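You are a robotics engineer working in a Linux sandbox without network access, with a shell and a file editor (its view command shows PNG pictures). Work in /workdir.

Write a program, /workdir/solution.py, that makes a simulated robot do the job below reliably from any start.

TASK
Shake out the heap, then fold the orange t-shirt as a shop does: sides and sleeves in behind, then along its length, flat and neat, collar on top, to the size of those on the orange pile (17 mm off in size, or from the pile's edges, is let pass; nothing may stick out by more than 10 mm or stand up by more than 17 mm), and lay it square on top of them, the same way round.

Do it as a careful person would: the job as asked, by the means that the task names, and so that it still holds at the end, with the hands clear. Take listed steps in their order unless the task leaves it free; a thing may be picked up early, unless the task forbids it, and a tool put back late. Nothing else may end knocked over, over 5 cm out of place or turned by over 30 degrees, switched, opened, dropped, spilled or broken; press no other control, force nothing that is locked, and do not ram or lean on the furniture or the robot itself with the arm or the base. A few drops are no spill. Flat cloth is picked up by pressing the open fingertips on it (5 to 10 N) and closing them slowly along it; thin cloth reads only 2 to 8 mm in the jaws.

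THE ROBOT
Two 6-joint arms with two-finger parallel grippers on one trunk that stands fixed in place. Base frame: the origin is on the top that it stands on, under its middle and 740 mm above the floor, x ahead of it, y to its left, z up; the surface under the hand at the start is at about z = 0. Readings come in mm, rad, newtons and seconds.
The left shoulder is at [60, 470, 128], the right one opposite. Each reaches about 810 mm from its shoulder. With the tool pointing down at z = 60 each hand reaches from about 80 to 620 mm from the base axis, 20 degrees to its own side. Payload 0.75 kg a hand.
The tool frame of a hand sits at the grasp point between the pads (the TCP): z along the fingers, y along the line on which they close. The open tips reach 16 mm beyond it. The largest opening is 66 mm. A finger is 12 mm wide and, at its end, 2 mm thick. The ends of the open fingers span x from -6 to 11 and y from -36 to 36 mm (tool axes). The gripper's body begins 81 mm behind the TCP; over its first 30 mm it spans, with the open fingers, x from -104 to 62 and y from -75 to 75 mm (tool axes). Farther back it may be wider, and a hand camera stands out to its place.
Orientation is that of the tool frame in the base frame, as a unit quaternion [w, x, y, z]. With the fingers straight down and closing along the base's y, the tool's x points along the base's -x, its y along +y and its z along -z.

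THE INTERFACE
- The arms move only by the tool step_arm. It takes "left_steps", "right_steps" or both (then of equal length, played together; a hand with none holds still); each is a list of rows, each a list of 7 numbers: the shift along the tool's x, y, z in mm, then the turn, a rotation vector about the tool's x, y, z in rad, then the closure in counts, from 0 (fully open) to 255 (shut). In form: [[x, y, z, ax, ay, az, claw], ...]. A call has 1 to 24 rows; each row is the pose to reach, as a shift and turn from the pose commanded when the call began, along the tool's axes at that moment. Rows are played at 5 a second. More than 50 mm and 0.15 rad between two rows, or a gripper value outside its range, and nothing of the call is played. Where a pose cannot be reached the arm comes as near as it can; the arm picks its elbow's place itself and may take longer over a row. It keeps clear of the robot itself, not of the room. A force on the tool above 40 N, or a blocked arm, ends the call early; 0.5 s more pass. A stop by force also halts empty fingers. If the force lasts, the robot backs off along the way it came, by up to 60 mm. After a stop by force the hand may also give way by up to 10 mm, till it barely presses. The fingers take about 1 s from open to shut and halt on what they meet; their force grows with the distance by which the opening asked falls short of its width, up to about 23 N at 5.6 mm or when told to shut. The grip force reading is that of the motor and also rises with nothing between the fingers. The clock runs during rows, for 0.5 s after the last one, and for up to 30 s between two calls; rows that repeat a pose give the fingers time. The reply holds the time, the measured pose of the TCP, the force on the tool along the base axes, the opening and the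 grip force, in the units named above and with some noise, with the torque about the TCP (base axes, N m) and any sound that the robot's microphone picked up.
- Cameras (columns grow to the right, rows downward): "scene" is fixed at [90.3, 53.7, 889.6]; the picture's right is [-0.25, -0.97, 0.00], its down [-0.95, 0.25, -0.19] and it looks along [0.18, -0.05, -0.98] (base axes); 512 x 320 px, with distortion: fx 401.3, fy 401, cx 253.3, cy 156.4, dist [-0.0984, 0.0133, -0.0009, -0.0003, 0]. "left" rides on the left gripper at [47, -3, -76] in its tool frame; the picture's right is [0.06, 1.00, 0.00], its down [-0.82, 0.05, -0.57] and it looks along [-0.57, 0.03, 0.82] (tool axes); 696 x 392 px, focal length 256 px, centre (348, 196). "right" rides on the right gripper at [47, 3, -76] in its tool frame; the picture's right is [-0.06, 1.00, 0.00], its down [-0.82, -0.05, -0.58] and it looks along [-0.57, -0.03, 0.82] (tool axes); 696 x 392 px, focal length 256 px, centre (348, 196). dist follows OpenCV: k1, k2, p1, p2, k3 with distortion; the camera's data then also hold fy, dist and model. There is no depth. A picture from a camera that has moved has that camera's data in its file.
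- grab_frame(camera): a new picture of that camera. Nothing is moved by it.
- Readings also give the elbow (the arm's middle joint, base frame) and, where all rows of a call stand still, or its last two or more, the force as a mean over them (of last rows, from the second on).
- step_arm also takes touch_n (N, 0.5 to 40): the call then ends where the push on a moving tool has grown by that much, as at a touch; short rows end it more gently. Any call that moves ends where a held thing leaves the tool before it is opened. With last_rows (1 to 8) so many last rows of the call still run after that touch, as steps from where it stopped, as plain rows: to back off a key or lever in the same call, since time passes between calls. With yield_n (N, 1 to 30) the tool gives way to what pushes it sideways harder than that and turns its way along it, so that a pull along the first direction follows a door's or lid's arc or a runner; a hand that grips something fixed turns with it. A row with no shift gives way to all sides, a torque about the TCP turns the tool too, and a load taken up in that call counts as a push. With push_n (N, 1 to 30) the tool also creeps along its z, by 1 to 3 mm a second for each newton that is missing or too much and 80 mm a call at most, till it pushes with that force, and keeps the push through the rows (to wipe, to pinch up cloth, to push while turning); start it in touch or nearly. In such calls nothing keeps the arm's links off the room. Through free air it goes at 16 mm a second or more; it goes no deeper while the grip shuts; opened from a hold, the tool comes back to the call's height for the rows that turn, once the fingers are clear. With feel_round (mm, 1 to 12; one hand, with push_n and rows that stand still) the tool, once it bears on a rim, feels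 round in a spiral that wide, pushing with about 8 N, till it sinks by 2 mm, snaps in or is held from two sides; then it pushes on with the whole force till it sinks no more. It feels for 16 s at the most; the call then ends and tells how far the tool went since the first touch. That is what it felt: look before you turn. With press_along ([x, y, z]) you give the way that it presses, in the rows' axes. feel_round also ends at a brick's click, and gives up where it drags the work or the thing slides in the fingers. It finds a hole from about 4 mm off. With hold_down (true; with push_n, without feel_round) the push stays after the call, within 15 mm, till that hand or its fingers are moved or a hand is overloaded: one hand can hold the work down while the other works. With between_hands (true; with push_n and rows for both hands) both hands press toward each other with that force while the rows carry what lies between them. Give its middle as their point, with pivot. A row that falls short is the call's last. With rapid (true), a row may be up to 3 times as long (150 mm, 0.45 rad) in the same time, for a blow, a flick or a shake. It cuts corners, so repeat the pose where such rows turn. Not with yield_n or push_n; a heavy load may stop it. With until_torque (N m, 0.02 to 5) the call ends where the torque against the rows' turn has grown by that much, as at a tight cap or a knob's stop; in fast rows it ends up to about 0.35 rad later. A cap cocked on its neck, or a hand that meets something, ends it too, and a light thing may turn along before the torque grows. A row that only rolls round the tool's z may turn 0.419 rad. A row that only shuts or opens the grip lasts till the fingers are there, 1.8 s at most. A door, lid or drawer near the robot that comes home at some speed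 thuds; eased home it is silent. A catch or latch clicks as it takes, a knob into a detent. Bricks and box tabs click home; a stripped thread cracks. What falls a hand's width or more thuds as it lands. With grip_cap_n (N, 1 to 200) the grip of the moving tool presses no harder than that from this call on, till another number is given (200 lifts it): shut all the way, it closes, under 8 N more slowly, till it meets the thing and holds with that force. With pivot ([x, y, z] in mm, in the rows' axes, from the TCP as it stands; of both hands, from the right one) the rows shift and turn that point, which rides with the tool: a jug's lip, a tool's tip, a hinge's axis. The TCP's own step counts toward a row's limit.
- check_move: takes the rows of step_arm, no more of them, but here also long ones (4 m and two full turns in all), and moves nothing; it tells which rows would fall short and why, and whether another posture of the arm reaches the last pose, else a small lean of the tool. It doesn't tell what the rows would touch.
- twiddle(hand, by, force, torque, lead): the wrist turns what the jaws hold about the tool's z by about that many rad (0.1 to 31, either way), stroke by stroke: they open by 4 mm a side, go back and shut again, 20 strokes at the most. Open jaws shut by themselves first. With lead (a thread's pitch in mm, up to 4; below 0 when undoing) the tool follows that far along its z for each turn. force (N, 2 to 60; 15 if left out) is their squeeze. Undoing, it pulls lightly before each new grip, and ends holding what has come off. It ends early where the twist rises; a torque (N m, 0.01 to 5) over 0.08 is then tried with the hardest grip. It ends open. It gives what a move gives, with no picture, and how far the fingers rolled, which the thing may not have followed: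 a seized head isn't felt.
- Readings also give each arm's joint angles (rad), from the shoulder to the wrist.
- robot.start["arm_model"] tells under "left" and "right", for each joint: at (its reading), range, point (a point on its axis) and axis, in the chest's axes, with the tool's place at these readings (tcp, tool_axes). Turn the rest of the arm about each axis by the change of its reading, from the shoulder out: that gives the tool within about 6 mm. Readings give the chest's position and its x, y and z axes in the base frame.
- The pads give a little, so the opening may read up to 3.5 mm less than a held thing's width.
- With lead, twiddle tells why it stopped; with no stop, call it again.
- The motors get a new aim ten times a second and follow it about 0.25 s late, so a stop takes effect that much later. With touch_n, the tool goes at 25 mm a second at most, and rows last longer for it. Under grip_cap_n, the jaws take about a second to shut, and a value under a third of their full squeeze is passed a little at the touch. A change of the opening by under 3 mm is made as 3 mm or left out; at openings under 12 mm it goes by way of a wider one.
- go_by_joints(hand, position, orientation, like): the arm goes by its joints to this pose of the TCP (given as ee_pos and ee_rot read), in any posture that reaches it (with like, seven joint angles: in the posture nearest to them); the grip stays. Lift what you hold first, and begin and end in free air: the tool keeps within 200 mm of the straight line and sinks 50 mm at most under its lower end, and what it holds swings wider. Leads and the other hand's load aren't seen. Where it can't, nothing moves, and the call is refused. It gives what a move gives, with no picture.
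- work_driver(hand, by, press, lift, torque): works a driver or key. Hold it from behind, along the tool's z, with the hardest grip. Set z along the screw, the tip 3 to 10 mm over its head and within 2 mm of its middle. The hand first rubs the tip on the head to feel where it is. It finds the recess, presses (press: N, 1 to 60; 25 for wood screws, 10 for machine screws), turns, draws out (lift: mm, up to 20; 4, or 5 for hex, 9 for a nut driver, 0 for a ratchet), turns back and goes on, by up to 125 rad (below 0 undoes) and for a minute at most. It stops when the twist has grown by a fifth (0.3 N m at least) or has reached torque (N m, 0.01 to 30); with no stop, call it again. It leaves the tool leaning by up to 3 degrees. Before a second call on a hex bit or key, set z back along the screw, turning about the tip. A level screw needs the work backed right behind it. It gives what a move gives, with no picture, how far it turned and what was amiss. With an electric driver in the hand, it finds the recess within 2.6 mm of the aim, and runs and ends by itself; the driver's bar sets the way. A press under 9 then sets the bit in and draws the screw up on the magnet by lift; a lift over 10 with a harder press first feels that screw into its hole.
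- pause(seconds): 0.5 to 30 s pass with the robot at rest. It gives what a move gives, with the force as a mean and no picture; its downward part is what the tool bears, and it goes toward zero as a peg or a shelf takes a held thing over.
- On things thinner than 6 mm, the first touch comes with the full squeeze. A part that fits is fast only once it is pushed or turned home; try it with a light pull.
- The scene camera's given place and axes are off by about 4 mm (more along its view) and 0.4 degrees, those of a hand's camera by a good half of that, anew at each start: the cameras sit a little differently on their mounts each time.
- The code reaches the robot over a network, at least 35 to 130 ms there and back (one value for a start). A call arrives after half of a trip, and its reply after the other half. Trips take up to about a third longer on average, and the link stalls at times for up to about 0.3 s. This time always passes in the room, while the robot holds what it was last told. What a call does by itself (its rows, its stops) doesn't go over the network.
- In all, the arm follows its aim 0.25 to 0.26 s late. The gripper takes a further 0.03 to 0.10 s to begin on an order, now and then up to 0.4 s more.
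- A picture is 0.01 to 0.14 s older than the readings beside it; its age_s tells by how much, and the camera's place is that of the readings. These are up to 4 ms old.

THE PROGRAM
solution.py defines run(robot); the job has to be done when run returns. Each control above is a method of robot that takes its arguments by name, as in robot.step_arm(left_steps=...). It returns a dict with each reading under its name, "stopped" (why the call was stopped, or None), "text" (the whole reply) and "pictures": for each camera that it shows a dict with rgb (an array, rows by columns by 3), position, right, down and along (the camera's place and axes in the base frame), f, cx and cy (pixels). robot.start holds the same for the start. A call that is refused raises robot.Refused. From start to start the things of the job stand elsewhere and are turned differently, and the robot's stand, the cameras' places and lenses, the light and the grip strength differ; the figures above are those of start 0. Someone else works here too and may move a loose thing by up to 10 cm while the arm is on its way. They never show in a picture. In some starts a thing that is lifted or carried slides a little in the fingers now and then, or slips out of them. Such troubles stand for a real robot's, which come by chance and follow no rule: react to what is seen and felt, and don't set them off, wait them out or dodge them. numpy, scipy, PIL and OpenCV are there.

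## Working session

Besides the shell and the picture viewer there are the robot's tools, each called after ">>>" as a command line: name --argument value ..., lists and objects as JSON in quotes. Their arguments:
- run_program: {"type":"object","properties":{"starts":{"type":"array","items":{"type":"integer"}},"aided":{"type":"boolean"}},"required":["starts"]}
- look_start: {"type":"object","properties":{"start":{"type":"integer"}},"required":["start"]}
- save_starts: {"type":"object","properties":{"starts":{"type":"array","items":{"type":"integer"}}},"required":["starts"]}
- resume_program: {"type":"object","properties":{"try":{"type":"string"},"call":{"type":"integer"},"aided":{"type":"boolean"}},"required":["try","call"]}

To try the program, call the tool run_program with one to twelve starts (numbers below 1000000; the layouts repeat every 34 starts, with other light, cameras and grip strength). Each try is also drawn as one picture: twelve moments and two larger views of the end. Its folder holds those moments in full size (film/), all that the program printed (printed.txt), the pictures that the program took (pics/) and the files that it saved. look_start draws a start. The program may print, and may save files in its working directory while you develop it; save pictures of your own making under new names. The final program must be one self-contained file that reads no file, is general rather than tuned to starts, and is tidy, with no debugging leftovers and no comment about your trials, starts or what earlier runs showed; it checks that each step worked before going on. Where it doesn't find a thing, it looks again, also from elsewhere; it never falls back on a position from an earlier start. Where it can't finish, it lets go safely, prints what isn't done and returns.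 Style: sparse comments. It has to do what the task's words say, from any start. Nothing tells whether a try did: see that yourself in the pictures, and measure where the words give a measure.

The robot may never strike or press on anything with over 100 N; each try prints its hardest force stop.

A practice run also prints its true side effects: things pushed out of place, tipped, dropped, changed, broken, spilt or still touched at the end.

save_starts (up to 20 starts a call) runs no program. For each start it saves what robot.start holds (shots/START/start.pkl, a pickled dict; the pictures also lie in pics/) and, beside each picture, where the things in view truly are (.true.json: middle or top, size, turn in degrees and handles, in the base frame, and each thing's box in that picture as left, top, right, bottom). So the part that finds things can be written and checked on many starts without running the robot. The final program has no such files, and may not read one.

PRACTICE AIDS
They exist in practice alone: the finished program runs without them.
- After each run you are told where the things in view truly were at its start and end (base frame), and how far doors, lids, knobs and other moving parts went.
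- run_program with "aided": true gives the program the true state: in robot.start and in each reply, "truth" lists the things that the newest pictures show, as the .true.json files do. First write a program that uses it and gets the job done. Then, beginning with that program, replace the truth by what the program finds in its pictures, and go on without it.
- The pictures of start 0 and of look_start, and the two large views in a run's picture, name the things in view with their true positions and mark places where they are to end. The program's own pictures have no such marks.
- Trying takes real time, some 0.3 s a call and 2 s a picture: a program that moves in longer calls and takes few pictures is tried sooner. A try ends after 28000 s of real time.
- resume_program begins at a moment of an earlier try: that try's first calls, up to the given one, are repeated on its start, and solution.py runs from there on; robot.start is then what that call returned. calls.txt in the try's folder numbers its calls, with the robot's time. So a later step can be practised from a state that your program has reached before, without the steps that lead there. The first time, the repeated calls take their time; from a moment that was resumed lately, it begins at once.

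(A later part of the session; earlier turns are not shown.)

```bash
cd /workdir && sed -n 1,420p g/f_job.py
```

```text
def end_sites(view, ends):
    """The grips at two ends of a heap."""
    ends, sites = sorted(ends, key=lambda p: 0.2 * p[0] - p[1]), {}
    for h, p, q in zip(HANDS, ends, ends[::-1]):
        middle = corner(view, p)
        inward = unit(unit(middle - p) + unit(q - p))
        sites[h] = Site(middle - 18 * inward, inward, pitch=0.3, depth=18, skew=0.7)
    return sites


def line_sites(hem, seam, u):
    return {"right": Site(hem, u, pitch=0.1, depth=17, width=50, skew=0.2, thick=2.25), "left": Site(seam, -u, pitch=0.1, width=50, skew=0.2)}


def flap_sites(hem, cuff, v):
    return {"right": Site(hem, -v, 1), "left": Site(cuff, -v, -1)}


def shoulder_sites(points, u):
    """The left hand's grip at the far shoulder and the right hand's at the near one."""
    return {h: Site(p, -u, SIDE[h], 0.4, width=56, lean=0.12) for h, p in zip(HANDS, points)}


def corner_sites(F, far, width=WIDTH):
    """The grips at the two ends of the last fold: the left hand's, on the side `far`, at the fold; the right hand's at the side."""
    return {"left": Site(F.at(0, far * (width / 2 - 32)), F.u, -far, 0.25, width=56, lean=0.3, thick=5),
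            "right": Site(F.at(24, -far * width / 2), far * F.v, far, 0.45, width=56, lean=0.3, thick=5)}


def carrying(sites, z, step, most):
    """The ways to hold the hands, at height z, that have gripped at these sites."""
    return {h: leanings(xyz(s.edge + 20 * s.inward, z), edge_tool(angle_of(s.inward), s.facing, s.lean, s.pitch), step, most)
            for h, s in sites.items()}


def route(F, goal, via, lead, axle, n=60):
    """The frames of a shirt's fold on its way from F to the goal, while the point that it turns about runs along a Bezier curve.

    The shirt turns ahead of the curve by as much as two hands can draw it crabwise."""
    start, end = F.moved(axle), goal.moved(axle)
    first, middle = start.moved(-np.minimum(norm(end.origin - start.origin) / 4, 50)), (start.origin + end.origin) / 2 + via
    points = np.stack(np.broadcast_arrays(start.origin, first.origin, middle, end.moved(lead).origin, end.origin))
    t = np.linspace(0, 1, n + 1)[:, None]

    def bezier(P):
        k = np.arange(len(P))
        return np.tensordot([math.comb(k[-1], i) for i in k] * t**k * (1 - t) ** k[::-1], P, 1)

    yaw = angle_of(bezier(np.diff(points, axis=0))) + math.pi / 2
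    ahead = VAR["crab"] * np.tanh(wrap(goal.yaw - yaw).T / VAR["crab"]) * np.minimum(2.5 * t[:, 0], 1)
    return Frame(bezier(points), yaw + ahead.T).moved(-axle)


def spaced(path):
    """The frames of a route, some 25 mm of the hand's way apart."""
    way = np.cumsum(norm(np.diff(path.origin, axis=0)))
    picks = np.searchsorted(way, np.linspace(0, way[-1], 2 + int(way[-1] / 25))[1:] - 1e-6) + 1
    return [Frame(path.origin[k], path.yaw[k]) for k in picks]


class Job(Hands):
    """The steps of the task. Left and right are swapped if need be, so that the pile always lies to the left."""

    def overhead(self, h, point):
        """A picture from the hand's camera, held over a point with the fingers swung out of its view."""
        yaw, pitch, z = (a.ravel() for a in np.meshgrid(np.arange(-2.4, 1.3, 0.3), (-0.8, -0.6, -0.4), (380, 420, 460)))
        R, out = tool(yaw * SIDE[h], pitch), point - SHOULDER[h][:2]
        point = point - unit(out) * max(norm(out) - 500, 0)
        tips = np.column_stack([np.tile(point, (len(z), 1)), z]) - R @ EYE
        P = self.room.best({h: (tips, R, 40 * (pitch + 0.8) + 0.1 * (460 - z) + 4 * abs(yaw + 0.9))}, via=())[h].but(grip=OPEN)
        self.travel({h: P}, {h: P, "n": 2})
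        return Picture(self.picture(h))

    def survey(self):
        self.park()
        pictures = [Picture(self.picture("scene"))]
        pile = spot_pile(pictures)
        for x, h in itertools.product((120, 330), HANDS):
            if not pile:
                pictures.append(self.overhead(h, vec(x, 230 * SIDE[h])))
                self.park()
                pile = spot_pile(pictures)
        if seen(pile, "the pile").origin[1] < 0:
            self.mirror()
            pile = Frame(pile.origin * (1, -1), -pile.yaw)
        self.scene = Picture(self.picture("scene"))
        self.room.limit, self.room.wall = find_limit(self.scene) or find_limit(self.overhead("right", vec(420, -150))) or (560, True)
        self.find_pile(pile)
        log("room", self.room.limit, self.room.wall, "mirrored", self.flip[1] < 0)  # DEBUG

    def find_pile(self, guess):
        """Finds the pile from above with a hand's camera and, where it shows, in the scene camera's picture."""
        self.park()
        above = self.overhead("left", guess.origin)
        pile = seen(spot_pile([above]), "the pile")
        if self.room.pile:
            pile = fit_pile(above, Frame(pile.origin, guess.yaw + wrap(4 * (pile.yaw - guess.yaw)) / 4))[0]
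        else:
            pile = toward_collar(above, fit_pile(above, pile)[0])
        self.room.pile, self.from_above = pile, (guess.origin, pile)
        self.park()
        self.scene = Picture(self.picture("scene"))
        fitted, share = fit_pile(self.scene, pile)
        if share > 0.3 and norm(fitted.origin - pile.origin) < 60:
            self.room.pile = fitted
        log("pile hand", pile.origin.round(), round(pile.yaw, 3), "scene", fitted.origin.round(), round(fitted.yaw, 3), round(share, 2))  # DEBUG

    def check_pile(self, picture):
        """Finds the pile anew unless this scene picture shows it where it was."""
        fitted, share = fit_pile(picture, self.room.pile)
        log("pile now", fitted.origin.round(), round(fitted.yaw, 3), round(share, 2))  # DEBUG
        if share < 0.3 or norm(fitted.origin - self.room.pile.origin) > 4 or abs(fitted.yaw - self.room.pile.yaw) > 0.03:
            self.find_pile(self.room.pile)

    def cost(self, F, cloth, *pairs, weight=1.0):
        """How badly the frames F suit cloth at these (s, t) and these pairs of ways, given in their axes."""
        room, total = self.room, 0
        for s, t in cloth:
            P = F.at(s, t)
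            total += 0.5 * (15 - room.free(P)).clip(0) + 0.5 * (12 - room.off_board(P)).clip(0)
            total += 6 * (1 - np.mean([self.scene.at(P + by, 0, "seen") for by in (30 * X, -30 * X, 30 * Y, -30 * Y)], 0))
        for pair in pairs:
            ways = {h: w.ways(3, 5, 1) if isinstance(w, Site) else w for h, w in pair.items()}
            total += weight * room.strain(ways, F, via=()).min((-1, -2))
        return total

    def plan(self):
        """Chooses where the shirt is laid down after each of its three hangs."""
        def across(lean, *tips):
            return {h: leanings(vec(*tip), swung(tool(-SIDE[h] * math.pi / 2, 0.3), X, lean)) for h, tip in zip(HANDS, tips)}

        far_half = [HEM, CUFF, SEAM, COLLAR, ARMPIT, NAPE, (CUFF + SEAM) / 2, (SEAM + COLLAR) / 2, vec(280, 0)]
        line = line_sites(vec(91, 0), vec(91, 412), Y)
        hem = heading(0.34)
        self.shaken_at = self.room.place(lambda F: self.cost(
            F, [(105, 20), (160, 90), (40, 90), (0, -10), (230, 160), (-176, 140)], across(0, (248, 230, 160), (248, -230, 160)),
            {"left": Site(vec(45, 90), hem, 1), "right": Site(vec(135, -165), hem, 1)}) + 0.15 * self.cost(F, [(-200, 250), (200, 250)]), vec(215, -150), 0.3)
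        self.spread_at = self.room.place(lambda F: self.cost(
            F, far_half + [SEAM * (1, -1), COLLAR * (1, -1), (450, 91), (-30, 140), (60, -130), (330, -215), (420, -200)], line,
            {"right": Site(vec(136, 0), Y, 1)}) + 0.1 * (norm(F.at(0, -136) - SHOULDER["left"][:2]) - 750).clip(0)
            + 0.4 * (norm(F.at(480, 136) - SHOULDER["right"][:2]) - 700).clip(0), vec(270, -340), -0.1)
        self.folded_at = self.room.place(lambda F: self.cost(
            F, far_half + [(s, -92) for s in (-30, 100, 330, 415, 450)] + [(450, 75), (450, 0)], flap_sites(vec(154, 17), CUFF[::-1], X),
            across(0.4, (-92, 430, 12), (-92, -15, 12))) + self.cost(
            F, [], across(0.6, (245, 400, 350), (245, 15, 350)), line, weight=0.2) + self.third_costs(F.moved(0, -6, 0.1), (150, 210)).min(0)
            + 300 * (abs(F.yaw - 0.17) - 0.22).clip(0) + 0.8 * (125 - norm(F.at(423, -115))).clip(0) + 0.3 * self.room.beyond(F.at(0, 270)).clip(0),
            vec(270, -350), 0.1)

    def third_costs(self, F, drags):
        """How badly a strip at F suits the third fold and the grip that follows, by how far it is first drawn along."""
        shoulders, corners = shoulder_sites((vec(75, 423), vec(-75, 423)), Y), corner_sites(Frame((0, 185), math.pi), self.far)

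        def held(s, z):
            return {h: leanings(vec(site.edge[0], s, z), edge_tool(-math.pi / 2, site.facing, 0, site.pitch), 0.3, 0.9) for h, site in shoulders.items()}

        shy = np.interp(self.room.limit, (500, 530), (0.7, 1.8))
        return self.cost(F, [], shoulders) + np.array([
            VAR["near"] * drag + self.cost(F.moved(drag), [(190, t) for t in (-92, 0, 92)] + [(215, 0)], held(-20, 20), corners)
            + self.cost(F.moved(drag), [], held(365, 110), weight=0.5) + shy * (98 - norm(F.at(drag + 205, -120))).clip(0) for drag in drags])

    def glance(self, z=4.0):
        """The map of cloth 2 z thick, from the scene camera."""
        return Map([Picture(self.picture("scene"))], z, z / 2 if z > 4 else 0, self.room.pile)

    def look(self, z=4.0, hands=HANDS):
        """The map and outline of the shirt; a hand's camera adds what the scene camera cannot show."""
        self.park(hands)
        view = self.glance(z)
        outline = view.outline(vec(280, -80), 480)
        for h in hands[::-1]:
            if outline is None:
                hidden = vec(330, 150 * SIDE[h])[None]
            else:
                hidden = outline[~np.all([view.shows(outline + 9 * d) for d in (X, Y, -X, -Y)], 0)]
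            if outline is None or (len(hidden) > 25 and len(hands) == 2):
                point = hidden[len(hidden) // 2]
                h = "left" if point[1] > 0 else "right"
                log("    hidden", point.round())  # DEBUG
                view.add(self.overhead(h, np.minimum(point, (self.room.limit - 110, 999))), point)
                outline = view.outline(vec(280, -80), 480)
        return view, seen(outline, "the shirt")

    def shake_out(self, view, sites):
        """Lifts the shirt at these two sites, shakes it and lays it down with what hung lowest toward the robot."""
        self.grab(view, sites, 70)
        F, apart = self.shaken_at, max(norm(self.span()) - 15, 190)

        def pair(centre, z):
            return {h: self.aim(h, xyz(centre + SIDE[h] * apart / 2 * F.u, z), tool(F.yaw - 1.5 * SIDE[h], 0.6)) for h in HANDS}

        middle, top = np.mean([self.tip(h)[:2] for h in HANDS], 0), F.at(34, 103)
        forward = np.clip(200 - middle[0], 0, 150) * X
        self.move({h: self.aim(h, self.cmd[h].tip + xyz(forward, 60), self.cmd[h].R) for h in HANDS},
                  pair((middle + forward + top) / 2, 260), pair(top, 410))
        apart = self.stretch(460, 14 if self.handled else 50)
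        self.handled = True
        self.shake((0, 0, -70), (0, 0, 0), (0, 0, -70))
        self.move(*[pair(F.at(0, t), z) for t, z in ((-15, 350), (-5, 315), (136, 216), (248, 160), (240, 90))])
        self.let_go(HANDS)

    def draw_out(self, h):
        """Lifts the shirt with the hand that holds it and lays it down drawn out along the table."""
        F, P, self.handled = self.shaken_at, self.cmd[h], True
        self.move(*[{h: self.room.clear(h, Pose(xyz(P.tip, z), P.R))} for z in np.linspace(P.tip[2], 440, 4)[1:]])
        self.laid, self.room.top = False, PILE_TOP
        stations = np.linspace(-30, 200, 3) if h == "left" else np.linspace(170, -230, 3)
        over, *down = ({h: self.room.clear(h, Pose(xyz(F.at(stations[k], 130), z), tool(F.yaw - SIDE[h], 0.5)))}
                       for k, z in ((0, 440), (0, 320), (1, 170), (2, 80)))
        self.travel(over, *down)
        self.let_go([h])

    def take_hem(self, view, corners, inward):
        corners = sorted(corners, key=lambda p: 0.6 * p[0] - p[1])
        across = unit(corners[0] - corners[1])
        self.grab(view, {h: Site(seen(view.rim(p - 22 * SIDE[h] * across + 30 * inward, -inward, 70), "a corner of the hem"),
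                                 inward, np.sign(across @ left_of(inward))) for h, p in zip(HANDS, corners)}, 40)

    def open_up(self):
        """Shakes the shirt out, by other ends each time, until its hem lies free; then spreads it out by that."""
        shaken = False
        for _ in range(9):
            view, outline = self.look(4 if shaken else 8)
            tag("dropped" if shaken else "heap")  # DEBUG
            hem = shaken and find_hem(view, outline)
            if hem:
                self.take_hem(view, *hem)
                return self.spread()
            lowest = outline[self.shaken_at.of(outline)[1].argmin()]
            ends = (lowest, outline[norm(outline - lowest).argmax()]) if shaken else farthest_ends(outline)
            sites = end_sites(view, ends)
            ways = {h: s.ways() for h, s in sites.items()}
            shaken = norm(ends[0] - ends[1]) > 225 and self.room.strain(ways).min() < 90
            if shaken:
                self.shake_out(view, sites)
            else:
                h, end = min(itertools.product(HANDS, HANDS), key=lambda o: self.room.strain({o[0]: ways[o[1]]}).min() + 10 * SIDE[o[0]])
                self.park()
                self.grab(view, {h: sites[end]}, 70)
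                self.draw_out(h)
        raise Failed("the shirt's hem does not come to lie free")

    def spread(self):
        """Shakes the shirt, held by its hem, and lays it out with the collar toward the pile."""
        F, span = self.spread_at, -self.span()[:2]
        apart, end = min(norm(span) + VAR["hem"], 264 + VAR["hem"]), self.room.limit - (45 if self.room.wall else -20)

        def hang(far, z, yaw, lean=0.3):
            # Where the left hand cannot follow, the hem turns round the right one.
            far = np.minimum(far, (end, 999))
            for yaw in yaw - np.arange(0, 1.2, 0.05):
                near = far - apart * heading(yaw)
                if norm(xyz(near, z) - SHOULDER["left"]) < 765 and self.room.free(near) > 20:
                    break
            return {h: self.aim(h, xyz(p, z), edge_tool(yaw + math.pi / 2, 1, lean, 0.3)) for h, p in zip(HANDS, (near, far))}

        start = max(s for s in range(300, 521, 10) if s == 300 or norm(xyz(np.minimum(F.at(s, 136), (end, 999)), 455) - SHOULDER["right"]) < 775)
        top = F.at(start - 130, 136)
        self.move(hang((self.tip("right")[:2] + top) / 2, 260, (angle_of(span) + F.yaw - 0.2) / 2), hang(top, 505, F.yaw - 0.2, 0.5))
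        self.shake(*[xyz(k * 45 * F.u, -10) for k in (-1, 1, -1, 1)], *[(0, 0, z) for z in (0, -80, 0, -80)])
        self.move(hang(F.at(start, 136), 465, F.yaw, 0.5),
                  *[hang(F.at(start * (1 - k**0.85), 136), 450 - 436 * k, F.yaw, 0.5 - 0.3 * k) for k in np.linspace(0.1, 1, 7)])
        self.release({"left": -F.v, "right": -F.u}, 26)

    def flat_shirt(self, guess):
        """Looks at the shirt laid out. Gives its map, outline, frame, the collar's far point and how well the far half fits."""
        view, outline = self.look()
        F, fit = fit_shirt(view, guess)
        tag("flat")  # DEBUG
        log("fit", round(fit, 2), F.origin.round(), round(F.yaw, 2), "area", round(cv2.contourArea(outline.astype(np.float32)) / 1000))  # DEBUG
        if fit < 0.55:
            raise Failed("the shirt does not lie spread out")
        return view, outline, F, collar_point(outline, F, 52), fit

    def fold_line(self, view, outline, F, collar):
        """The ends of the line of the first fold, at the hem and on the shoulder."""
        side, out = seen(view.edge(F.at(90, 100), F.v, 65, 110), "the shirt's side")
        hem = seen(view.rim(side - 61 * out, -left_of(out), 160), "the hem")
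        shoulder = outline[F.of(outline)[1] > F.of(collar)[1] + 15]
        return hem, shoulder[np.argmin(abs(norm(shoulder - collar) - VAR["seam"]))]

    def turn_over(self, view, hem, seam):
        """Lifts the shirt by the line of the first fold and lays it on its other face, the side and sleeve on top."""
        u = unit(seam - hem)
        grips = self.grab(view, line_sites(hem, seam, u), 40)
        # A slack line leaves wrinkles, so it is drawn out to its full length.
        cloth = min(norm(seam - hem) + 25, FOLD_LINE) - sum(depth for _, depth in grips.values())
        F, apart = self.folded_at, max(norm(self.span()), cloth + (self.offset["left"] - self.offset["right"]) @ u + VAR["line"])

        def line(t, z, lean):
            return {h: self.aim(h, xyz(F.at(15 + apart * (h == "left"), t), z), swung(tool(F.yaw - SIDE[h] * math.pi / 2, 0.3), F.v, lean)) for h in HANDS}

        far = 320
        while far > 150 and any(self.room.beyond(F.at(s, far)) > 0 or norm(xyz(F.at(s, far), 340) - SHOULDER[h]) > 790 for h, s in zip(HANDS, (400, 0))):
            far -= 5
        self.move(line(100, 385, 0.1))
        self.shake((0, 0, -70), (0, 0, 0), (0, 0, -70))
        self.move(line(far, 385, 0.5))
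        self.move(*[line(far - (far + 77) * k**0.85, 350 - 324 * k, 0.5) for k in (0, *np.linspace(0, 1, 13))], rapid=True)
        self.settle({h: xyz(self.cmd[h].tip[:2] - 15 * F.v, 9) for h in HANDS})
        self.release({h: SIDE[h] * F.u for h in HANDS}, 34)
        log("apart", round(apart))  # DEBUG

    def first_fold(self):
        """Turns the shirt over until it lies flat and face down with its near side folded in."""
        view, outline, F, collar, fit = self.flat_shirt(self.spread_at)
        face_up = neckline(view, collar, F) > 0.02
        log("neckline", round(neckline(view, collar, F), 4))  # DEBUG
        for _ in range(6):
            hem, seam = self.fold_line(view, outline, F, collar)
            log("line", np.round([F.of(p) for p in (hem, seam, collar)]).tolist(), "length", round(norm(hem - seam)))  # DEBUG
            self.turn_over(view, hem, seam)
            view, outline, F, collar, fit = self.flat_shirt(self.folded_at)
            # The sleeve folded in may hide the neckline, so what showed before the turn counts as well.
            face_up = not face_up or neckline(view, collar, F) > 0.04
            log("neckline", round(neckline(view, collar, F), 4))  # DEBUG
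            smooth = fit > 0.72 and cv2.contourArea(outline.astype(np.float32)) > 98000 and F.of(outline)[1].max() > 205
            log("sleeve", round(F.of(outline)[1].max()))  # DEBUG
            if smooth and not face_up and norm(hem - seam) > 385:
                return view, outline
        raise Failed("the shirt does not come to lie flat and face down")

    def second_fold(self, view, outline):
        """Folds the far side and sleeve in. Gives a frame on the middle line of the strip."""
        near, out = seen(view.edge(self.folded_at.at(205, -30), -self.folded_at.v, 160, 130), "the first fold")
        F = Frame(near, angle_of(-out))
        s, t = F.of(outline)
        cuff = outline[np.argmax(t * (s > 30))]
        if F.of(cuff)[1] < 255:
            raise Failed("the far sleeve does not lie out")
        hem = seen(view.edge(F.at(-100, 190), -F.u, 30, 170), "the hem")
        side = seen(view.edge(hem[0] + 60 * F.u, F.v, 45, 130), "the shirt's side")
        cuff = seen(view.rim(cuff - VAR["cuff"] * F.u - 60 * F.v, F.v, 80), "the cuff")
        sites = flap_sites(meet(hem, side) + 17 * F.u, cuff - 2 * F.v, F.v)
        log("hem corner", np.round(F.of(sites["right"].edge)), "cuff", np.round(F.of(cuff)))  # DEBUG
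        grips, starts, ends = self.grab(view, sites, 25), {}, {}
        for h, flat, taken_up, down in (("right", 242, 26, 0), ("left", 328 - 0.78 * VAR["cuff"], *VAR["sleeve"])):
            # Cloth that lies in a pleat is drawn out first.
            (edge, depth), t = grips[h], F.of(sites[h].edge)[1]
            pleat = max(flat - t, 0)
            starts[h] = edge + (pleat - depth) * F.v
            ends[h] = edge - (2 * (t - WIDTH) + pleat - taken_up) * F.v - down * F.u

        def arc(h, a):
            z = 16 + 10 * a / math.pi + VAR["loft"] * (norm(ends[h] - starts[h]) / 2 - 10) * math.sin(a)
            tip = xyz(starts[h] + (ends[h] - starts[h]) * (1 - math.cos(a)) / 2, z)
            tip[0] = min(tip[0], self.room.limit - 45 if self.room.wall else 999)
            return self.aim(h, tip, edge_tool(F.yaw + math.pi, -SIDE[h], 0.15 - VAR["flip"] * a / math.pi, 0.1))

        self.move(*[{h: arc(h, a) for h in HANDS} for a in np.linspace(0.06, 0.93, 8) * math.pi])
        self.settle({"right": xyz(ends["right"], 12), "left": xyz(ends["left"], 22)})
        snap(self, "flap")  # DEBUG
        self.release({h: -F.v for h in HANDS}, 32, 30)
        return Frame(F.at(0, WIDTH / 2), F.yaw)

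    def measure(self, F, half, z, lengths):
        """Looks at the folded shirt round F. Gives its map, a frame in the middle of the end away from the collar, and its length."""
        view, outline = self.look(z)
        tag("strip" if half > 100 else "stack")  # DEBUG
        far, near = (seen(view.edge(F.origin, k * F.v, half, 150), "a side of the shirt") for k in (1, -1))
        middle = (far[0] + near[0]) / 2, unit(far[1] - near[1])
        end = seen(view.edge(middle[0], -left_of(middle[1]), 60, 300), "the end of the shirt")
        F = Frame(meet(end, middle), angle_of(middle[1]))
        (s, t), width = F.of(outline), (far[0] - near[0]) @ F.v
        log("size", round(s.max()), round(width), "stray", round(t.max() - width / 2), round(-t.min() - width / 2), F.origin.round(), round(F.yaw, 2))  # DEBUG
        if not lengths[0] < s.max() < lengths[1] or not 160 < width < 208 or abs(t).max() > width / 2 + (25 if half > 100 else 14):
            raise Failed("the shirt is not folded neatly")
        return view, F, s.max()

    def third_fold(self, F):
        """Draws the strip along by its shoulders and rolls them over onto the hem. Gives a frame in the middle, u toward the collar."""
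        view, F, length = self.measure(F, 150, 7, (400, 465))
        drags = np.arange(110, 271, 20)
        drag = drags[self.third_costs(Frame(F.origin[None], vec(F.yaw)), drags).argmin()]
        log("drag", drag, "cost", round(self.third_costs(Frame(F.origin[None], vec(F.yaw)), drags).min()))  # DEBUG
        inside = [seen(view.rim(F.at(length - 44, 0), k * F.v), "a shoulder") - k * VAR["inset"] * F.v for k in (1, -1)]
        sites = shoulder_sites([seen(view.rim(p - 15 * F.u, F.u), "a shoulder") for p in inside], F.u)
        held = {h: F.of(edge - depth * F.u - self.offset[h]) for h, (edge, depth) in self.grab(view, sites).items()}
        grip = np.mean([s for s, _ in held.values()])
        log("held", np.round(list(held.values())).tolist())  # DEBUG

        def tips(G, s, z, over=1.0):
            return {h: xyz(G.at(s + (m - grip) * (1 - 2 * over), t + VAR["apart"] * np.sign(t)) + self.offset[h], z) for h, (m, t) in held.items()}

        def shoulders(G, s, z, over=1.0):
            return {h: self.aim(h, p, edge_tool(G.yaw - math.pi / 2, sites[h].facing, 0.2 - 0.8 * over, sites[h].pitch))
                    for h, p in tips(G, s, z, over).items()}

        self.move(shoulders(F, grip + 5, 80, 0), shoulders(F, grip + 45, 115, 0), shoulders(F, grip - 28 + drag, 115, 0))
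        G = follow(view, self.glance(7), F, F.moved(drag), -40, 190, (30, 25, 20))
        tag("dragged")  # DEBUG
        log("moved", np.round(F.of(G.origin)), round(G.yaw - F.yaw, 3))  # DEBUG
        # The shoulders stay low, so that the sleeves never hang free and swing out.
        fold, low = length - LENGTH - VAR["roll"], VAR["low"]
        end = 2 * fold - grip + 41
        self.move(shoulders(G, grip - 100, max(low, 90), 0.3), shoulders(G, grip - 160, low, 0.7), shoulders(G, grip - 210, low))
        snap(self, "rolling")  # DEBUG
        self.move(*[shoulders(G, s, low) for s in (end + 130, end + 0.55 * low)])
        snap(self, "rolled", *HANDS)  # DEBUG
        self.move(shoulders(G, end + 0.25 * low, 0.58 * low), shoulders(G, end + 3, 28))
        self.settle(tips(G, end, 20))
        snap(self, "folded", *HANDS)  # DEBUG
        self.release({h: -G.u for h in HANDS}, VAR["open"], 36)
        return G.moved(fold - LENGTH / 2, 0, math.pi)

    def place(self, length):
        """The frame of a folded shirt that lies square on the pile."""
        return Frame(self.room.pile.at(0, 5 - length / 2), self.room.pile.yaw - math.pi / 2)

    @property
    def far(self):
        """The side of a shirt on the pile, +1 or -1 along its frame's v, that is the left hand's."""
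        return 1 if self.place(LENGTH).v[1] > 0 else -1

    def last_stop(self, home):
        """The frame nearest to `home` to which the right hand can go along, allowing for the turn that the left one's pull then gives."""
        d, slant = (a.ravel() for a in np.meshgrid(np.arange(0, 200, 10.0), (0.66, 0.5, 0.33, 0)))
        grip, turn = self.far * (WIDTH / 2 - 32), self.far * np.minimum(d * (0.002 - 0.001 * slant), 0.25)
        stops = home.moved(d * np.cos(slant), grip - self.far * d * np.sin(slant), turn).moved(0, -grip)
```

```bash
cd /workdir && sed -n 420,900p g/f_job.py
```

```text
        stops = home.moved(d * np.cos(slant), grip - self.far * d * np.sin(slant), turn).moved(0, -grip)
        tips, R, _ = stops.ways(carrying(corner_sites(Frame((0, 0), 0), self.far), PILE_TOP + 22, 0.1, VAR["most"])["right"])
        k = np.argmin(d * (1.66 - slant) + 4 * short_of(self.room.margin("right", tips, R).max(-1), 6))
        log("last stop", d[k], slant[k])  # DEBUG
        return Frame(stops.origin[k], stops.yaw[k])

    def raised(self, F):
        """From 0 to 1: how far the fold of a towed shirt is lifted from the table to pass over the pile."""
        beside = np.min([-depth_in(F.at(0, t), self.room.pile.origin, self.room.pile.yaw, FOLDED) for t in (-85, 0, 85)], 0)
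        return np.interp(beside, (30, 90), (1, 0))

    def plan_tow(self, F, goal):
        """The frames by which the shirt is towed: a curve, then a straight run."""
        room, offsets = self.room, np.arange(-240, 241, 60)
        run, lead, axle, *via = (a.ravel() for a in np.meshgrid((25, 50, 75, 125, 200), (60, 140), (AXLE, 0.6 * AXLE), offsets, offsets))
        via = np.column_stack(via)
        path = route(F, goal.moved(run), via, lead, axle, 20)
        turn, step = wrap(np.diff(path.yaw, axis=0)), norm(np.diff(path.at(AXLE, 0), axis=0))
        left = run + np.cumsum(step[::-1], 0)[::-1]
        cost = 0.02 * left[0] + (abs(turn) * (8 + 15 * self.raised(path)[1:] + 50 * np.exp(-left / 155)) + VAR["tight"] * turn**2 / (step + 40 * abs(turn))).sum(0)
        sides = np.array([path.at(s, t) for s in (0, 200) for t in (-95, 95)])
        askew = (room.off_board(sides[2:]) < 0).mean(0) * abs(wrap(path.yaw - goal.yaw))
        cost += 1.5 * (-room.free(sides, 75)).clip(0).max((0, 1)) + VAR["askew"] * askew.max(0) + 0.6 * (AXLE - axle)
        roll = wrap(angle_of(-self.far * path.v) - angle_of(path.at(0, 70 * self.far) - SHOULDER["left"][:2]))
        cost += 300 * (abs(roll).max(0) - 2.6).clip(0)
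        hands = carrying(corner_sites(Frame((0, 0), 0), self.far), 70, 0.4, 0.8)
        strain = room.strain(hands, Frame(path.origin[2::2], path.yaw[2::2]), ()).min((-1, -2))
        k = np.argmin(cost + 0.7 * strain.max(0) + 0.7 * strain.mean(0))
        log("tow run", run[k], "lead", lead[k], "axle", axle[k], "via", via[k], "cost", round(cost[k]), "strain", round(strain.max(0)[k]), "askew", round(askew.max(0)[k], 2), "radius", round((step / abs(turn))[:, k].min()))  # DEBUG
        JOB.append((F, goal, run[k], via[k], lead[k], axle[k]))  # DEBUG
        return [F] + spaced(route(F, goal.moved(run[k]), via[k], lead[k], axle[k])) + [goal.moved(s) for s in range(run[k] - 25, -1, -25)]

    def take_stack(self, view, F):
        """Grips the two ends of the fold. Gives the grips' sites and, by hand, their places in the shirt's frame."""
        sides = [F.of(seen(view.edge(F.at(32, 0), k * F.v, 16, 150), "a side of the shirt")[0])[1] for k in (1, -1)]
        sites = corner_sites(F.moved(0, np.mean(sides)), self.far, sides[0] - sides[1])
        for site in sites.values():
            site.edge = seen(view.rim(site.edge + 25 * site.inward, -site.inward, 60), "a corner of the shirt")
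        held = {h: vec(*F.of(edge + depth * sites[h].inward - self.offset[h])) for h, (edge, depth) in self.grab(view, sites, 25).items()}
        log("held", np.round([held[h] for h in HANDS]).tolist(), "sides", np.round(sides))  # DEBUG
        return sites, {h: p + (0, VAR["taut"] * np.sign(p[1])) for h, p in held.items()}

    def tow(self, F):
        """Draws the folded shirt by its fold up onto the pile from the collar's end, steering it square by sight."""
        view, F, length = self.measure(F, 60, 12, (200, 248))
        self.check_pile(view.pictures[0])
        home = self.place(length)
        stop = self.last_stop(home)
        frames = self.plan_tow(F, stop)
        sites, held = self.take_stack(view, F)
        axes, sag, fix = {h: spin("ZY", -F.yaw, 0) @ self.cmd[h].R for h in HANDS}, {h: 0.0 for h in HANDS}, vec(0, 0, 0)
        self.room.top = PILE_TOP + 25

        def poses(G, z):
            return {h: self.aim(h, xyz(G.moved(*fix).at(*p) + self.offset[h], z + sag[h]), spin("ZY", G.yaw, 0) @ axes[h]) for h, p in held.items()}

        def draw(way, heights):
            self.move(*map(poses, way, heights))
            for h in held:
                sag[h] = np.clip(sag[h] + heights[-1] - self.tip(h)[2], -10, 40)

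        def steer(G, last):
            # The lifted fold draws the rest along, and so shows farther ahead than it comes to lie.
            found = follow(view, Overlay(Picture(self.picture("scene")), view.pictures[0], self.room.surface), F, G, 40, length + 30, (10, 9, 25))
            miss = np.clip(vec(*G.of(found.at(*VAR["bias"])), wrap(found.yaw - G.yaw)), (-25, -25, -0.18), (25, 25, 0.18))
            fix[:] = np.clip(fix - (0.5 * miss[0], 0.8 * miss[1], fix[2] / 2 if last else 0.8 * miss[2]), (-35, -35, -0.25), (35, 35, 0.25))
            tag("towing")  # DEBUG
            log("steer", np.round(home.of(G.origin)), "front", np.round(G.of(found.origin)), "tail", round(G.of(found.at(200, 0))[1]), "sag", np.round(list(sag.values())), "fix", np.round(fix * (1, 1, 100)))  # DEBUG

        def land():
            self.settle({h: xyz(self.tip(h), PILE_TOP + VAR["land"]) for h in held})
            self.brace(held)

        lifted = np.maximum.accumulate([self.raised(G) for G in frames])
        heights, n = VAR["tow"] + (PILE_TOP + 34 - VAR["tow"]) * lifted, len(frames)
        heights[-3:] -= (3, 6, 9)
        looks = [k for k in (n - 5, n - 3, n - 2) if k > 0]
        pauses = sorted({0, int(lifted.argmax()), *looks, n - 1})
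        for a, b in zip([-1] + pauses, pauses):
            draw(frames[a + 1:b + 1], heights[a + 1:b + 1])
            self.laid = b in looks and home.of(frames[b].origin)[0] < 80
            if b in looks:
                steer(frames[b], b == n - 2)
            else:  # DEBUG
                snap(self, "towed")  # DEBUG
        self.laid = True
        land()
        snap(self, "landed", *HANDS)  # DEBUG
        self.release({"right": -turned(sites["right"].inward, stop.yaw - F.yaw)}, VAR["free"], 30)
        rest = norm(stop.origin - home.origin)
        if rest > 1:
            del held["right"]
            way = [Frame(stop.origin + k * (home.origin - stop.origin), stop.yaw + k * (home.yaw - stop.yaw))
                   for k in np.linspace(0, 1, 3 + int(rest / 20))[1:]]
            draw(way[:-1], [PILE_TOP + 26] * (len(way) - 1))
            self.park(["right"])
            steer(way[-2], True)
            draw([home] * 2, [PILE_TOP + 26] * 2)
            land()
            snap(self, "alone", "left")  # DEBUG
        self.release({"left": -home.u}, VAR["free"], 30)

    def inspect(self):
        """Checks from above that the shirt keeps to the pile's edges."""
        self.park()
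        snap(self, "laid")  # DEBUG
        point, pile = self.from_above
        outline = seen(Map([self.overhead("left", point)], PILE_TOP + 12).outline(pile.origin, 380), "the pile")
        over = [((outline - pile.at(0, 5)) @ d).max() - size / 2 for d, size in zip((pile.u, pile.v, -pile.u, -pile.v), (*FOLDED[::-1],) * 2)]
        log("over", np.round(over))  # DEBUG
        self.park()
        snap(self, "end")  # DEBUG
        if max(over) > VAR["accept"] or over[0] + over[2] > 24:
            raise Failed(f"the shirt stands {max(over):.0f} mm out over the pile")

    def take_off(self):
        """Lifts the shirt off the pile by a side and lays it back on the table."""
        pile = self.room.pile
        along = pile.v * np.sign(pile.v[0])
        sites = [Site(pile.at(s, 0), along, depth=0, width=58, z=PILE_TOP + 22, skew=0.4) for s in (-48, 48)]
        self.grab(None, {"left": min(sites, key=lambda s: self.room.strain({"left": s.ways()}).min())}, 60, 8)
        self.draw_out("left")

    def put_down(self):
        """Lays down whatever the hands hold and clears them away."""
        keep = [h for h in HANDS if h in self.holding and self.opening(h) >= 1.2][:1]
        others, self.holding = [h for h in HANDS if h not in keep], set(keep)
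        with contextlib.suppress(Failed, self.robot.Refused):
            self.let_go(others)
            self.park(others)
            for h in keep:
                self.draw_out(h)
        with contextlib.suppress(Failed, self.robot.Refused):
            if self.holding:
                self.let_go(keep)
            self.park()

    def attempt(self):
        """Folds the shirt from however it lies and lays it on the pile."""
        if self.laid:
            self.take_off()
        if self.handled:
            self.park()
            self.check_pile(Picture(self.picture("scene")))
        self.plan()
        crumple(self)  # DEBUG
        self.open_up()
        self.tow(self.third_fold(self.second_fold(*self.first_fold())))
        self.inspect()


def run(robot):
    job = Job(robot)
    begin(robot, job)  # DEBUG
    for _ in range(VAR["rounds"]):
        try:
            if not job.room.pile:
                job.survey()
            return job.attempt()
        except TimeoutError:  # DEBUG
            return  # DEBUG
        except (Failed, robot.Refused) as trouble:
            print(f"Trouble: {trouble}.")
            log("TROUBLE", trouble)  # DEBUG
            job.put_down()
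        if job.now["time"] > PATIENCE:
            break
    print("Not done: the shirt does not lie neatly folded and square on the pile.")
```

```bash
cd /workdir && cat g/b_see.py g/c_find.py
```

```text
def project(cam, P):
    P = P - cam["position"]
    z = np.maximum(P @ cam["along"], 1e-3)
    x, y = P @ cam["right"] / z, P @ cam["down"] / z
    if cam.get("dist") is not None:
        k1, k2, p1, p2, k3 = cam["dist"]
        r2 = np.minimum(x * x + y * y, 2.0)
        g = 1 + r2 * (k1 + r2 * (k2 + r2 * k3))
        x, y = x * g + 2 * p1 * x * y + p2 * (r2 + 2 * x * x), y * g + p1 * (r2 + 2 * y * y) + 2 * p2 * x * y
    return np.stack([cam["f"] * x + cam["cx"], cam.get("fy", cam["f"]) * y + cam["cy"]], -1)


def patch(centre, radius, res=2.0, yaw=0.0):
    """A square grid of table points; its first index runs along `yaw`, its second to the left of that."""
    k = np.arange(-radius, radius + res / 2, res)
    return centre + k[:, None, None] * heading(yaw) + k[None, :, None] * left_of(heading(yaw))


def depth_in(P, centre, yaw, size):
    """How far points lie inside a rectangle; negative outside it."""
    d = heading(yaw)
    a, b = size[0] / 2 - abs((P - centre) @ d), size[1] / 2 - abs((P - centre) @ left_of(d))
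    return np.where((a < 0) & (b < 0), -np.hypot(a, b), np.minimum(a, b))


def climb(score, start, steps, rounds=5):
    """Pattern search for the maximum of `score`."""
    x, best = np.array(start, float), score(np.array(start, float))
    for steps in np.multiply.outer(0.5 ** np.arange(rounds), np.diag(steps)):
        for _ in range(12):
            value, y = max(((score(x + s), x + s) for s in (*steps, *-steps)), key=lambda o: o[0])
            if value <= best:
                break
            best, x = value, y
    return x, best


class Picture:
    """A camera picture sorted into layers: +1 where orange (or blue), -1 where not, 0 where the robot hides it."""

    def __init__(self, cam):
        self.cam = cam
        rgb = cv2.GaussianBlur(cam["rgb"].astype(np.float32), (0, 0), 0.7) + 3
        warm, bright = np.log(rgb[..., 0] / rgb[..., 2]), rgb.max(-1)
        light = np.percentile(bright, 85)
        plain = (bright > 0.45 * light) & (warm > -0.25) & (warm < 0.5)
        warm -= np.median(warm[plain]) if plain.sum() > 500 else 0.1
        orange, blue = np.clip((warm - 0.45) / 0.25, -1, 1), np.clip((-warm - 0.25) / 0.12, -1, 1)
        dark = (bright < 0.36 * light) & (orange < 0.5) & ((blue < 0.5) | (bright < 0.2 * light))
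        dark = cv2.dilate(cv2.morphologyEx(dark.astype(np.uint8), cv2.MORPH_OPEN, np.ones((3, 3))), np.ones((5, 5)))
        seen = 1 - dark.astype(np.float32)
        self.layers = {"orange": orange * seen, "blue": blue * seen, "seen": seen, "light": np.log(rgb[..., 0])}

    def at(self, P, z, layer="orange"):
        uv = project(self.cam, np.stack(np.broadcast_arrays(P[..., 0], P[..., 1], z), -1)).clip(-9, 9999).astype(np.float32)
        uv = uv.reshape(-1, P.shape[-2] if P.ndim > 1 else 1, 2)
        return cv2.remap(self.layers[layer], uv, None, cv2.INTER_LINEAR).reshape(P.shape[:-1])

    def lifted(self, P, z, to):
        """Where the sight lines to points at height z pass the height `to`."""
        eye = self.cam["position"]
        return eye[:2] + (P - eye[:2]) * (eye[2] - to) / (eye[2] - z)


class Map:
    """Pictures read as one map of cloth that reaches from z - half to z + half: +1 on it, -1 off it, 0 where none shows it."""

    def __init__(self, pictures, z, half=0.0, pile=None):
        self.pictures, self.z, self.half, self.pile = list(pictures), z, half, pile

    def at(self, P, layer="orange"):
        found, unseen = np.zeros(P.shape[:-1], np.float32), np.ones(P.shape[:-1], bool)
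        for picture in self.pictures:
            value, seen = picture.at(P, self.z, layer), picture.at(P, self.z, "seen") > 0.99
            if self.half and layer == "orange":
                value = np.minimum(*(picture.at(P, self.z + k * self.half) for k in (-1, 1)))
            if self.pile and layer == "orange":
                size = (self.pile.origin, self.pile.yaw, PILE + 38)
                value[np.maximum(depth_in(P, *size), depth_in(picture.lifted(P, self.z, PILE_TOP), *size)) > 0] = -1
            found[unseen & seen] = value[unseen & seen]
            unseen &= ~seen
        return found

    def add(self, picture, centre):
        """Adds a hand's picture, its camera turned so that it agrees with the others round `centre`."""
        P, cam = patch(centre, 200, 5.0), picture.cam
        known = self.at(P)

        def agreement(turn):
            Q = Rotation.from_rotvec(turn).as_matrix()
            picture.cam = {**cam, **{k: Q @ cam[k] for k in ("right", "down", "along")}}
            return (picture.at(P, self.z) * known - abs(picture.at(P, self.z) * known)).sum() - 3e3 * turn @ turn

        agreement(climb(agreement, (0, 0, 0), (0.04, 0.04, 0.04))[0])
        self.pictures.append(picture)

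    def shows(self, P):
        return self.at(P, "seen") > 0.5

    def rim(self, inside, out, far=120):
        """Where the cloth ends on the way from `inside` along `out`; None if that is not seen."""
        s = self.at(inside + np.arange(0, far, 1.0)[:, None] * out)
        off = np.flatnonzero(np.convolve(s < -0.3, np.ones(6), "valid") == 6)
        on = np.flatnonzero(s[:off[0]] > 0.2) if len(off) else []
        if not len(on) or off[0] - on[-1] > 8:
            return None
        return inside + (on[-1] + off[0]) / 2 * out

    def edge(self, inside, out, half, far=120):
        """A straight piece of outline as (point, outward normal), sought across +-half; None if not seen."""
        along = left_of(out)
        found = [self.rim(inside + s * along, out, far) for s in np.linspace(-half, half, 21)]
        found = np.array([p - inside for p in found if p is not None]).reshape(-1, 2)
        if len(found) < 8:
            return None
        s, d = found @ along, found @ out
        i, j = np.triu_indices(len(s), 3)
        slope = np.median((d[j] - d[i]) / (s[j] - s[i]))
        return inside + np.median(d - slope * s) * out, unit(out - slope * along)

    def outline(self, centre, radius, res=1.5):
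        """The outline of the largest piece of cloth round `centre`; None if there is none."""
        mask = cv2.morphologyEx((self.at(patch(centre, radius, res)) > 0).astype(np.uint8), cv2.MORPH_OPEN, np.ones((3, 3)))
        largest = max(cv2.findContours(mask, cv2.RETR_EXTERNAL, cv2.CHAIN_APPROX_NONE)[0], key=cv2.contourArea, default=None)
        if largest is None or cv2.contourArea(largest) * res**2 < 2500:
            return None
        return largest[:, 0, ::-1] * res - radius + centre


class Overlay:
    """A picture read as a map of a folded shirt that is partly on the pile; orange that the bare pile showed tells nothing."""

    def __init__(self, picture, bare, surface):
        self.pictures, self.surface = (picture, bare), surface

    def at(self, P):
        levels = [[picture.at(P, self.surface(P) + z) for picture in self.pictures] for z in (6, 24)]
        return np.minimum(*(np.where(before > -0.6, np.minimum(now, 0), now) for now, before in levels))


def meet(a, b):
    return np.linalg.solve(np.array([a[1], b[1]]), [a[0] @ a[1], b[0] @ b[1]])


def shift_between(wide, close, centre, guess, reach=28, radius=70):
    """How far from its place in `wide` the outline round `centre` lies in `close`."""
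    near = patch(centre, radius)
    known = (wide.at(near) * np.exp(-norm(near - centre) ** 2 / (2 * 36.0**2))).astype(np.float32)
    shifts, best = patch(vec(0, 0), reach), (-np.inf, guess)
    for yaw in (0, -0.05, 0.05, -0.1, 0.1):
        seen = close.at(patch(centre + guess, radius + reach, yaw=yaw))
        fit = cv2.matchTemplate(seen, known, cv2.TM_CCORR) - cv2.matchTemplate(abs(seen), abs(known), cv2.TM_CCORR)
        fit = fit / (abs(known).sum() + 1) - 5e-5 * norm(shifts) ** 2 - 0.6 * yaw**2
        k = np.unravel_index(fit.argmax(), fit.shape)
        if fit[k] > best[0]:
            best = fit[k], guess + turned(shifts[k], yaw)
    return best[1]


def follow(before, after, F, guess, first, last, doubt):
    """Where the cloth between two stations along F has gone from one map to the next, expected within `doubt` of the guess."""
    s, t = np.meshgrid(np.arange(first, last, 3.0), np.arange(-130, 131, 3.0))
    known = before.at(F.at(s, t))

    def frame(x):
        return guess.moved(x[0], x[1], (x[1] - x[2]) / 200)

    def score(x):
        both = known * after.at(frame(x).at(s, t))
        return (both - abs(both)).sum() - 20 * norm(vec(x[0], x[1], x[2] - x[1]) / doubt) ** 2

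    starts = [(0, t * doubt[1], t * doubt[1] + k * doubt[2]) for t in (-1, 0, 1) for k in (-1.5, 0, 1.5)]
    return frame(climb(score, max(starts, key=lambda x: score(vec(*x))), (12, 12, 12))[0])


def find_limit(picture):
    """How far ahead the table reaches and whether a wall stands there; None if that is not seen."""
    xs = np.arange(400, 800, 2.0)
    P = np.stack(np.meshgrid(xs, np.arange(-420, 420, 6.0), indexing="ij"), -1)
    bare = (picture.at(P, 0) < -0.99) & (picture.at(P, 0, "blue") < -0.5)
    slope = np.diff(picture.at(P, 0, "light"), axis=0)
    light = np.cumsum([np.median(s[m]) if m.sum() > 5 else 0 for s, m in zip(slope, bare[1:] & bare[:-1])])
    fallen = np.flatnonzero(light[:-18] - light[18:] > 0.15)
    if not len(fallen):
        return None
    k = fallen[0] + 18
    low = k + np.argmin(light[k:k + 12])
    if light[k - 6] - light[k] > 0.12 and light[low:low + 12].max() - light[low] < 0.06:
        return xs[k], False
    return xs[low], True


def spot_pile(pictures):
    """A rough place for the pile, by the blue board under it; None if no board is in view."""
    P, T = patch(vec(200, 0), 700, 6.0), patch(vec(0, 0), 198, 6.0)
    view = Map(pictures, 15)
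    orange, blue = view.at(P), view.at(P, "blue")
    bare = ((orange < 0) & (blue < 0)).astype(np.float32)
    if (blue > 0.5).sum() < 25:
        return None
    best = (0, None)
    for yaw in np.arange(0, math.pi, 0.13):
        board, shirts = (np.clip(depth_in(T, 0, yaw, size) / 6 + 0.5, 0, 1).astype(np.float32) for size in (BOARD, PILE))
        rim, middle, wrong = (cv2.matchTemplate(a, b, cv2.TM_CCORR) for a, b in (
            (blue.clip(0), 2 * board - 3 * shirts), (orange.clip(0), shirts), (bare, board)))
        fit = np.minimum(rim + 0.3 * middle, 4 * np.minimum(rim, middle)) - wrong
        k = np.unravel_index(fit.argmax(), fit.shape)
        if fit[k] > best[0]:
            best = fit[k], Frame(P[k[0] + 33, k[1] + 33], yaw)
    return best[1]


def fit_pile(picture, guess):
    """The pile's frame that best explains its silhouette, and the share of that which is seen."""
    P = patch(guess.origin, 200, 2.5)
    P = P[abs(depth_in(P, guess.origin, guess.yaw, PILE)) < 60]
    seen, levels = picture.at(P[None], 30)[0], [picture.lifted(P, 30, z) for z in (19, 41)]

    def frame(x):
        return Frame(guess.origin + x[:2], guess.yaw + x[2] / 100)

    def score(x):
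        F = frame(x)
        depth = np.maximum(*(depth_in(Q, F.origin, F.yaw, PILE - 36) for Q in levels)) + 18
        return seen @ np.clip(depth / 4, -1, 1) - 0.02 * (x * x) @ (1, 1, 3)

    F = frame(climb(score, (0, 0, 0), (8, 8, 6))[0])
    rim = abs(depth_in(P, F.origin, F.yaw, PILE)) < 12
    return F, float((picture.at(P[None], 30, "seen")[0][rim] > 0.5).mean()) if rim.any() else 0.0


def toward_collar(picture, pile):
    """The pile's frame with v toward the collar, which is the end that shows dark lines."""
    lines = []
    for F in (pile, Frame(pile.origin, wrap(pile.yaw + math.pi))):
        P = patch(F.at(0, 60), 36, 1.5, F.yaw)
        light = picture.at(P, PILE_TOP, "light")
        light = cv2.GaussianBlur(light, (0, 0), 1.5) - cv2.GaussianBlur(light, (0, 0), 5)
        cloth = cv2.erode(picture.at(P, PILE_TOP), np.ones((17, 17))) > 0.5
        lines.append((light[cloth].std() if cloth.mean() > 0.2 else 0.015, F))
    log("collar lines", [round(float(v), 4) for v, _ in lines])  # DEBUG
    return max(lines, key=lambda o: o[0])[1]


def farthest_ends(outline):
    hull = cv2.convexHull(outline.astype(np.float32))[:, 0].astype(float)
    i, j = np.unravel_index(norm(hull[:, None] - hull).argmax(), (len(hull),) * 2)
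    return hull[i], hull[j]


def corner(view, tip, radius=32):
    """The middle of the cloth round a corner of its outline."""
    P = patch(tip, radius)
    P = P[(view.at(P) > 0) & (norm(P - tip) < radius)]
    return P.mean(0) if len(P) else tip


def fit_shirt(view, guess):
    """The frame (origin in the middle of the hem) that fits the shirt's far half, and how well, up to 1."""
    line = np.array([(0, 0), HEM, ARMPIT, CUFF_LOW, CUFF, SEAM, COLLAR])
    marks, signs = [], []
    for a, b, weight in zip(line, line[1:], (0.7, 1, 0.3, 0.3, 0.5, 1)):
        along = a + np.arange(0, 1, 6 / norm(b - a))[:, None] * (b - a)
        for off in (-26, -14, -5, 5, 14, 26):
            marks.append(along + off * left_of(unit(b - a)))
            signs.append(np.full(len(along), -weight * np.sign(off)))
    marks, signs = np.concatenate(marks), np.concatenate(signs)
    middle = guess.at(200, 120)

    def frame(x):
        return Frame(middle + x[:2] + turned(guess.origin - middle, x[2] / 200), guess.yaw + x[2] / 200)

    def score(x):
        return view.at(frame(x).at(*marks.T)) @ signs / abs(signs).sum()

    starts = sorted(itertools.product(range(-100, 101, 25), range(-100, 101, 25), range(-120, 121, 30)), key=lambda x: -score(vec(*x)))
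    x, fit = max((climb(score, x, (10, 10, 10), 4) for x in starts[:4]), key=lambda o: o[1])
    return frame(x), fit


def find_hem(view, outline):
    """The two corners of the hem and the way from it into the shirt; None unless it lies free."""
    hull, found = cv2.approxPolyDP(cv2.convexHull(outline.astype(np.float32)), 3, True)[:, 0].astype(float), []
    for a, b in itertools.permutations(hull, 2):
        F = Frame((a + b) / 2, angle_of(b - a))
        if not 260 < norm(b - a) < 340 or F.of(outline)[0].min() < -40:
            continue
        hem = view.edge(F.at(45, 0), -F.u, 125, 80)
        sides = [view.edge(F.at(36, k * 110), k * F.v, 20, 80) for k in (-1, 1)]
        if hem and all(sides) and max(abs(side[1] @ hem[1]) for side in sides) < 0.5:
            corners = [meet(hem, side) for side in sides]
            gaps = [norm(outline - p).min() for p in (*corners, *np.linspace(*corners, 7))]
            found.append((max(gaps) + abs(norm(corners[0] - corners[1]) - 2 * HEM[1]) / 2, corners, -hem[1]))
    flaw, corners, inward = min(found, key=lambda o: o[0], default=(99, None, None))
    log("hem flaw", round(flaw))  # DEBUG
    return (corners, inward) if flaw < 20.5 else None


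def collar_point(outline, F, t):
    """The point of the collar that stands out most, looked for about `t` from the frame's axis."""
    s, across = F.of(outline)
    return outline[np.argmax(np.where(abs(across - t) < 32, s + 0.05 * across, -1e9))]


def neckline(view, point, F):
    """How clearly the deep neckline of the shirt's front runs from the collar's far point."""
    best = 0.0
    for skew, depth in itertools.product((-0.15, 0, 0.15), (56, 64, 72)):
        G = Frame(point, F.yaw + skew)
        r, a = np.meshgrid(np.linspace(0.65, 1.4, 26), np.linspace(0.4, 1.15, 16))
        P = G.at(-depth * r * np.sin(a), 56 * (r * np.cos(a) - 1))
        light = cv2.blur(view.at(P, "light"), (3, 3))
        for k in range(9, 16):
            dip = np.minimum(light[:, k - 7:k - 3].max(1), light[:, k + 4:k + 8].max(1)) - light[:, k]
            best = max(best, np.percentile(dip, 25))
    return best
```

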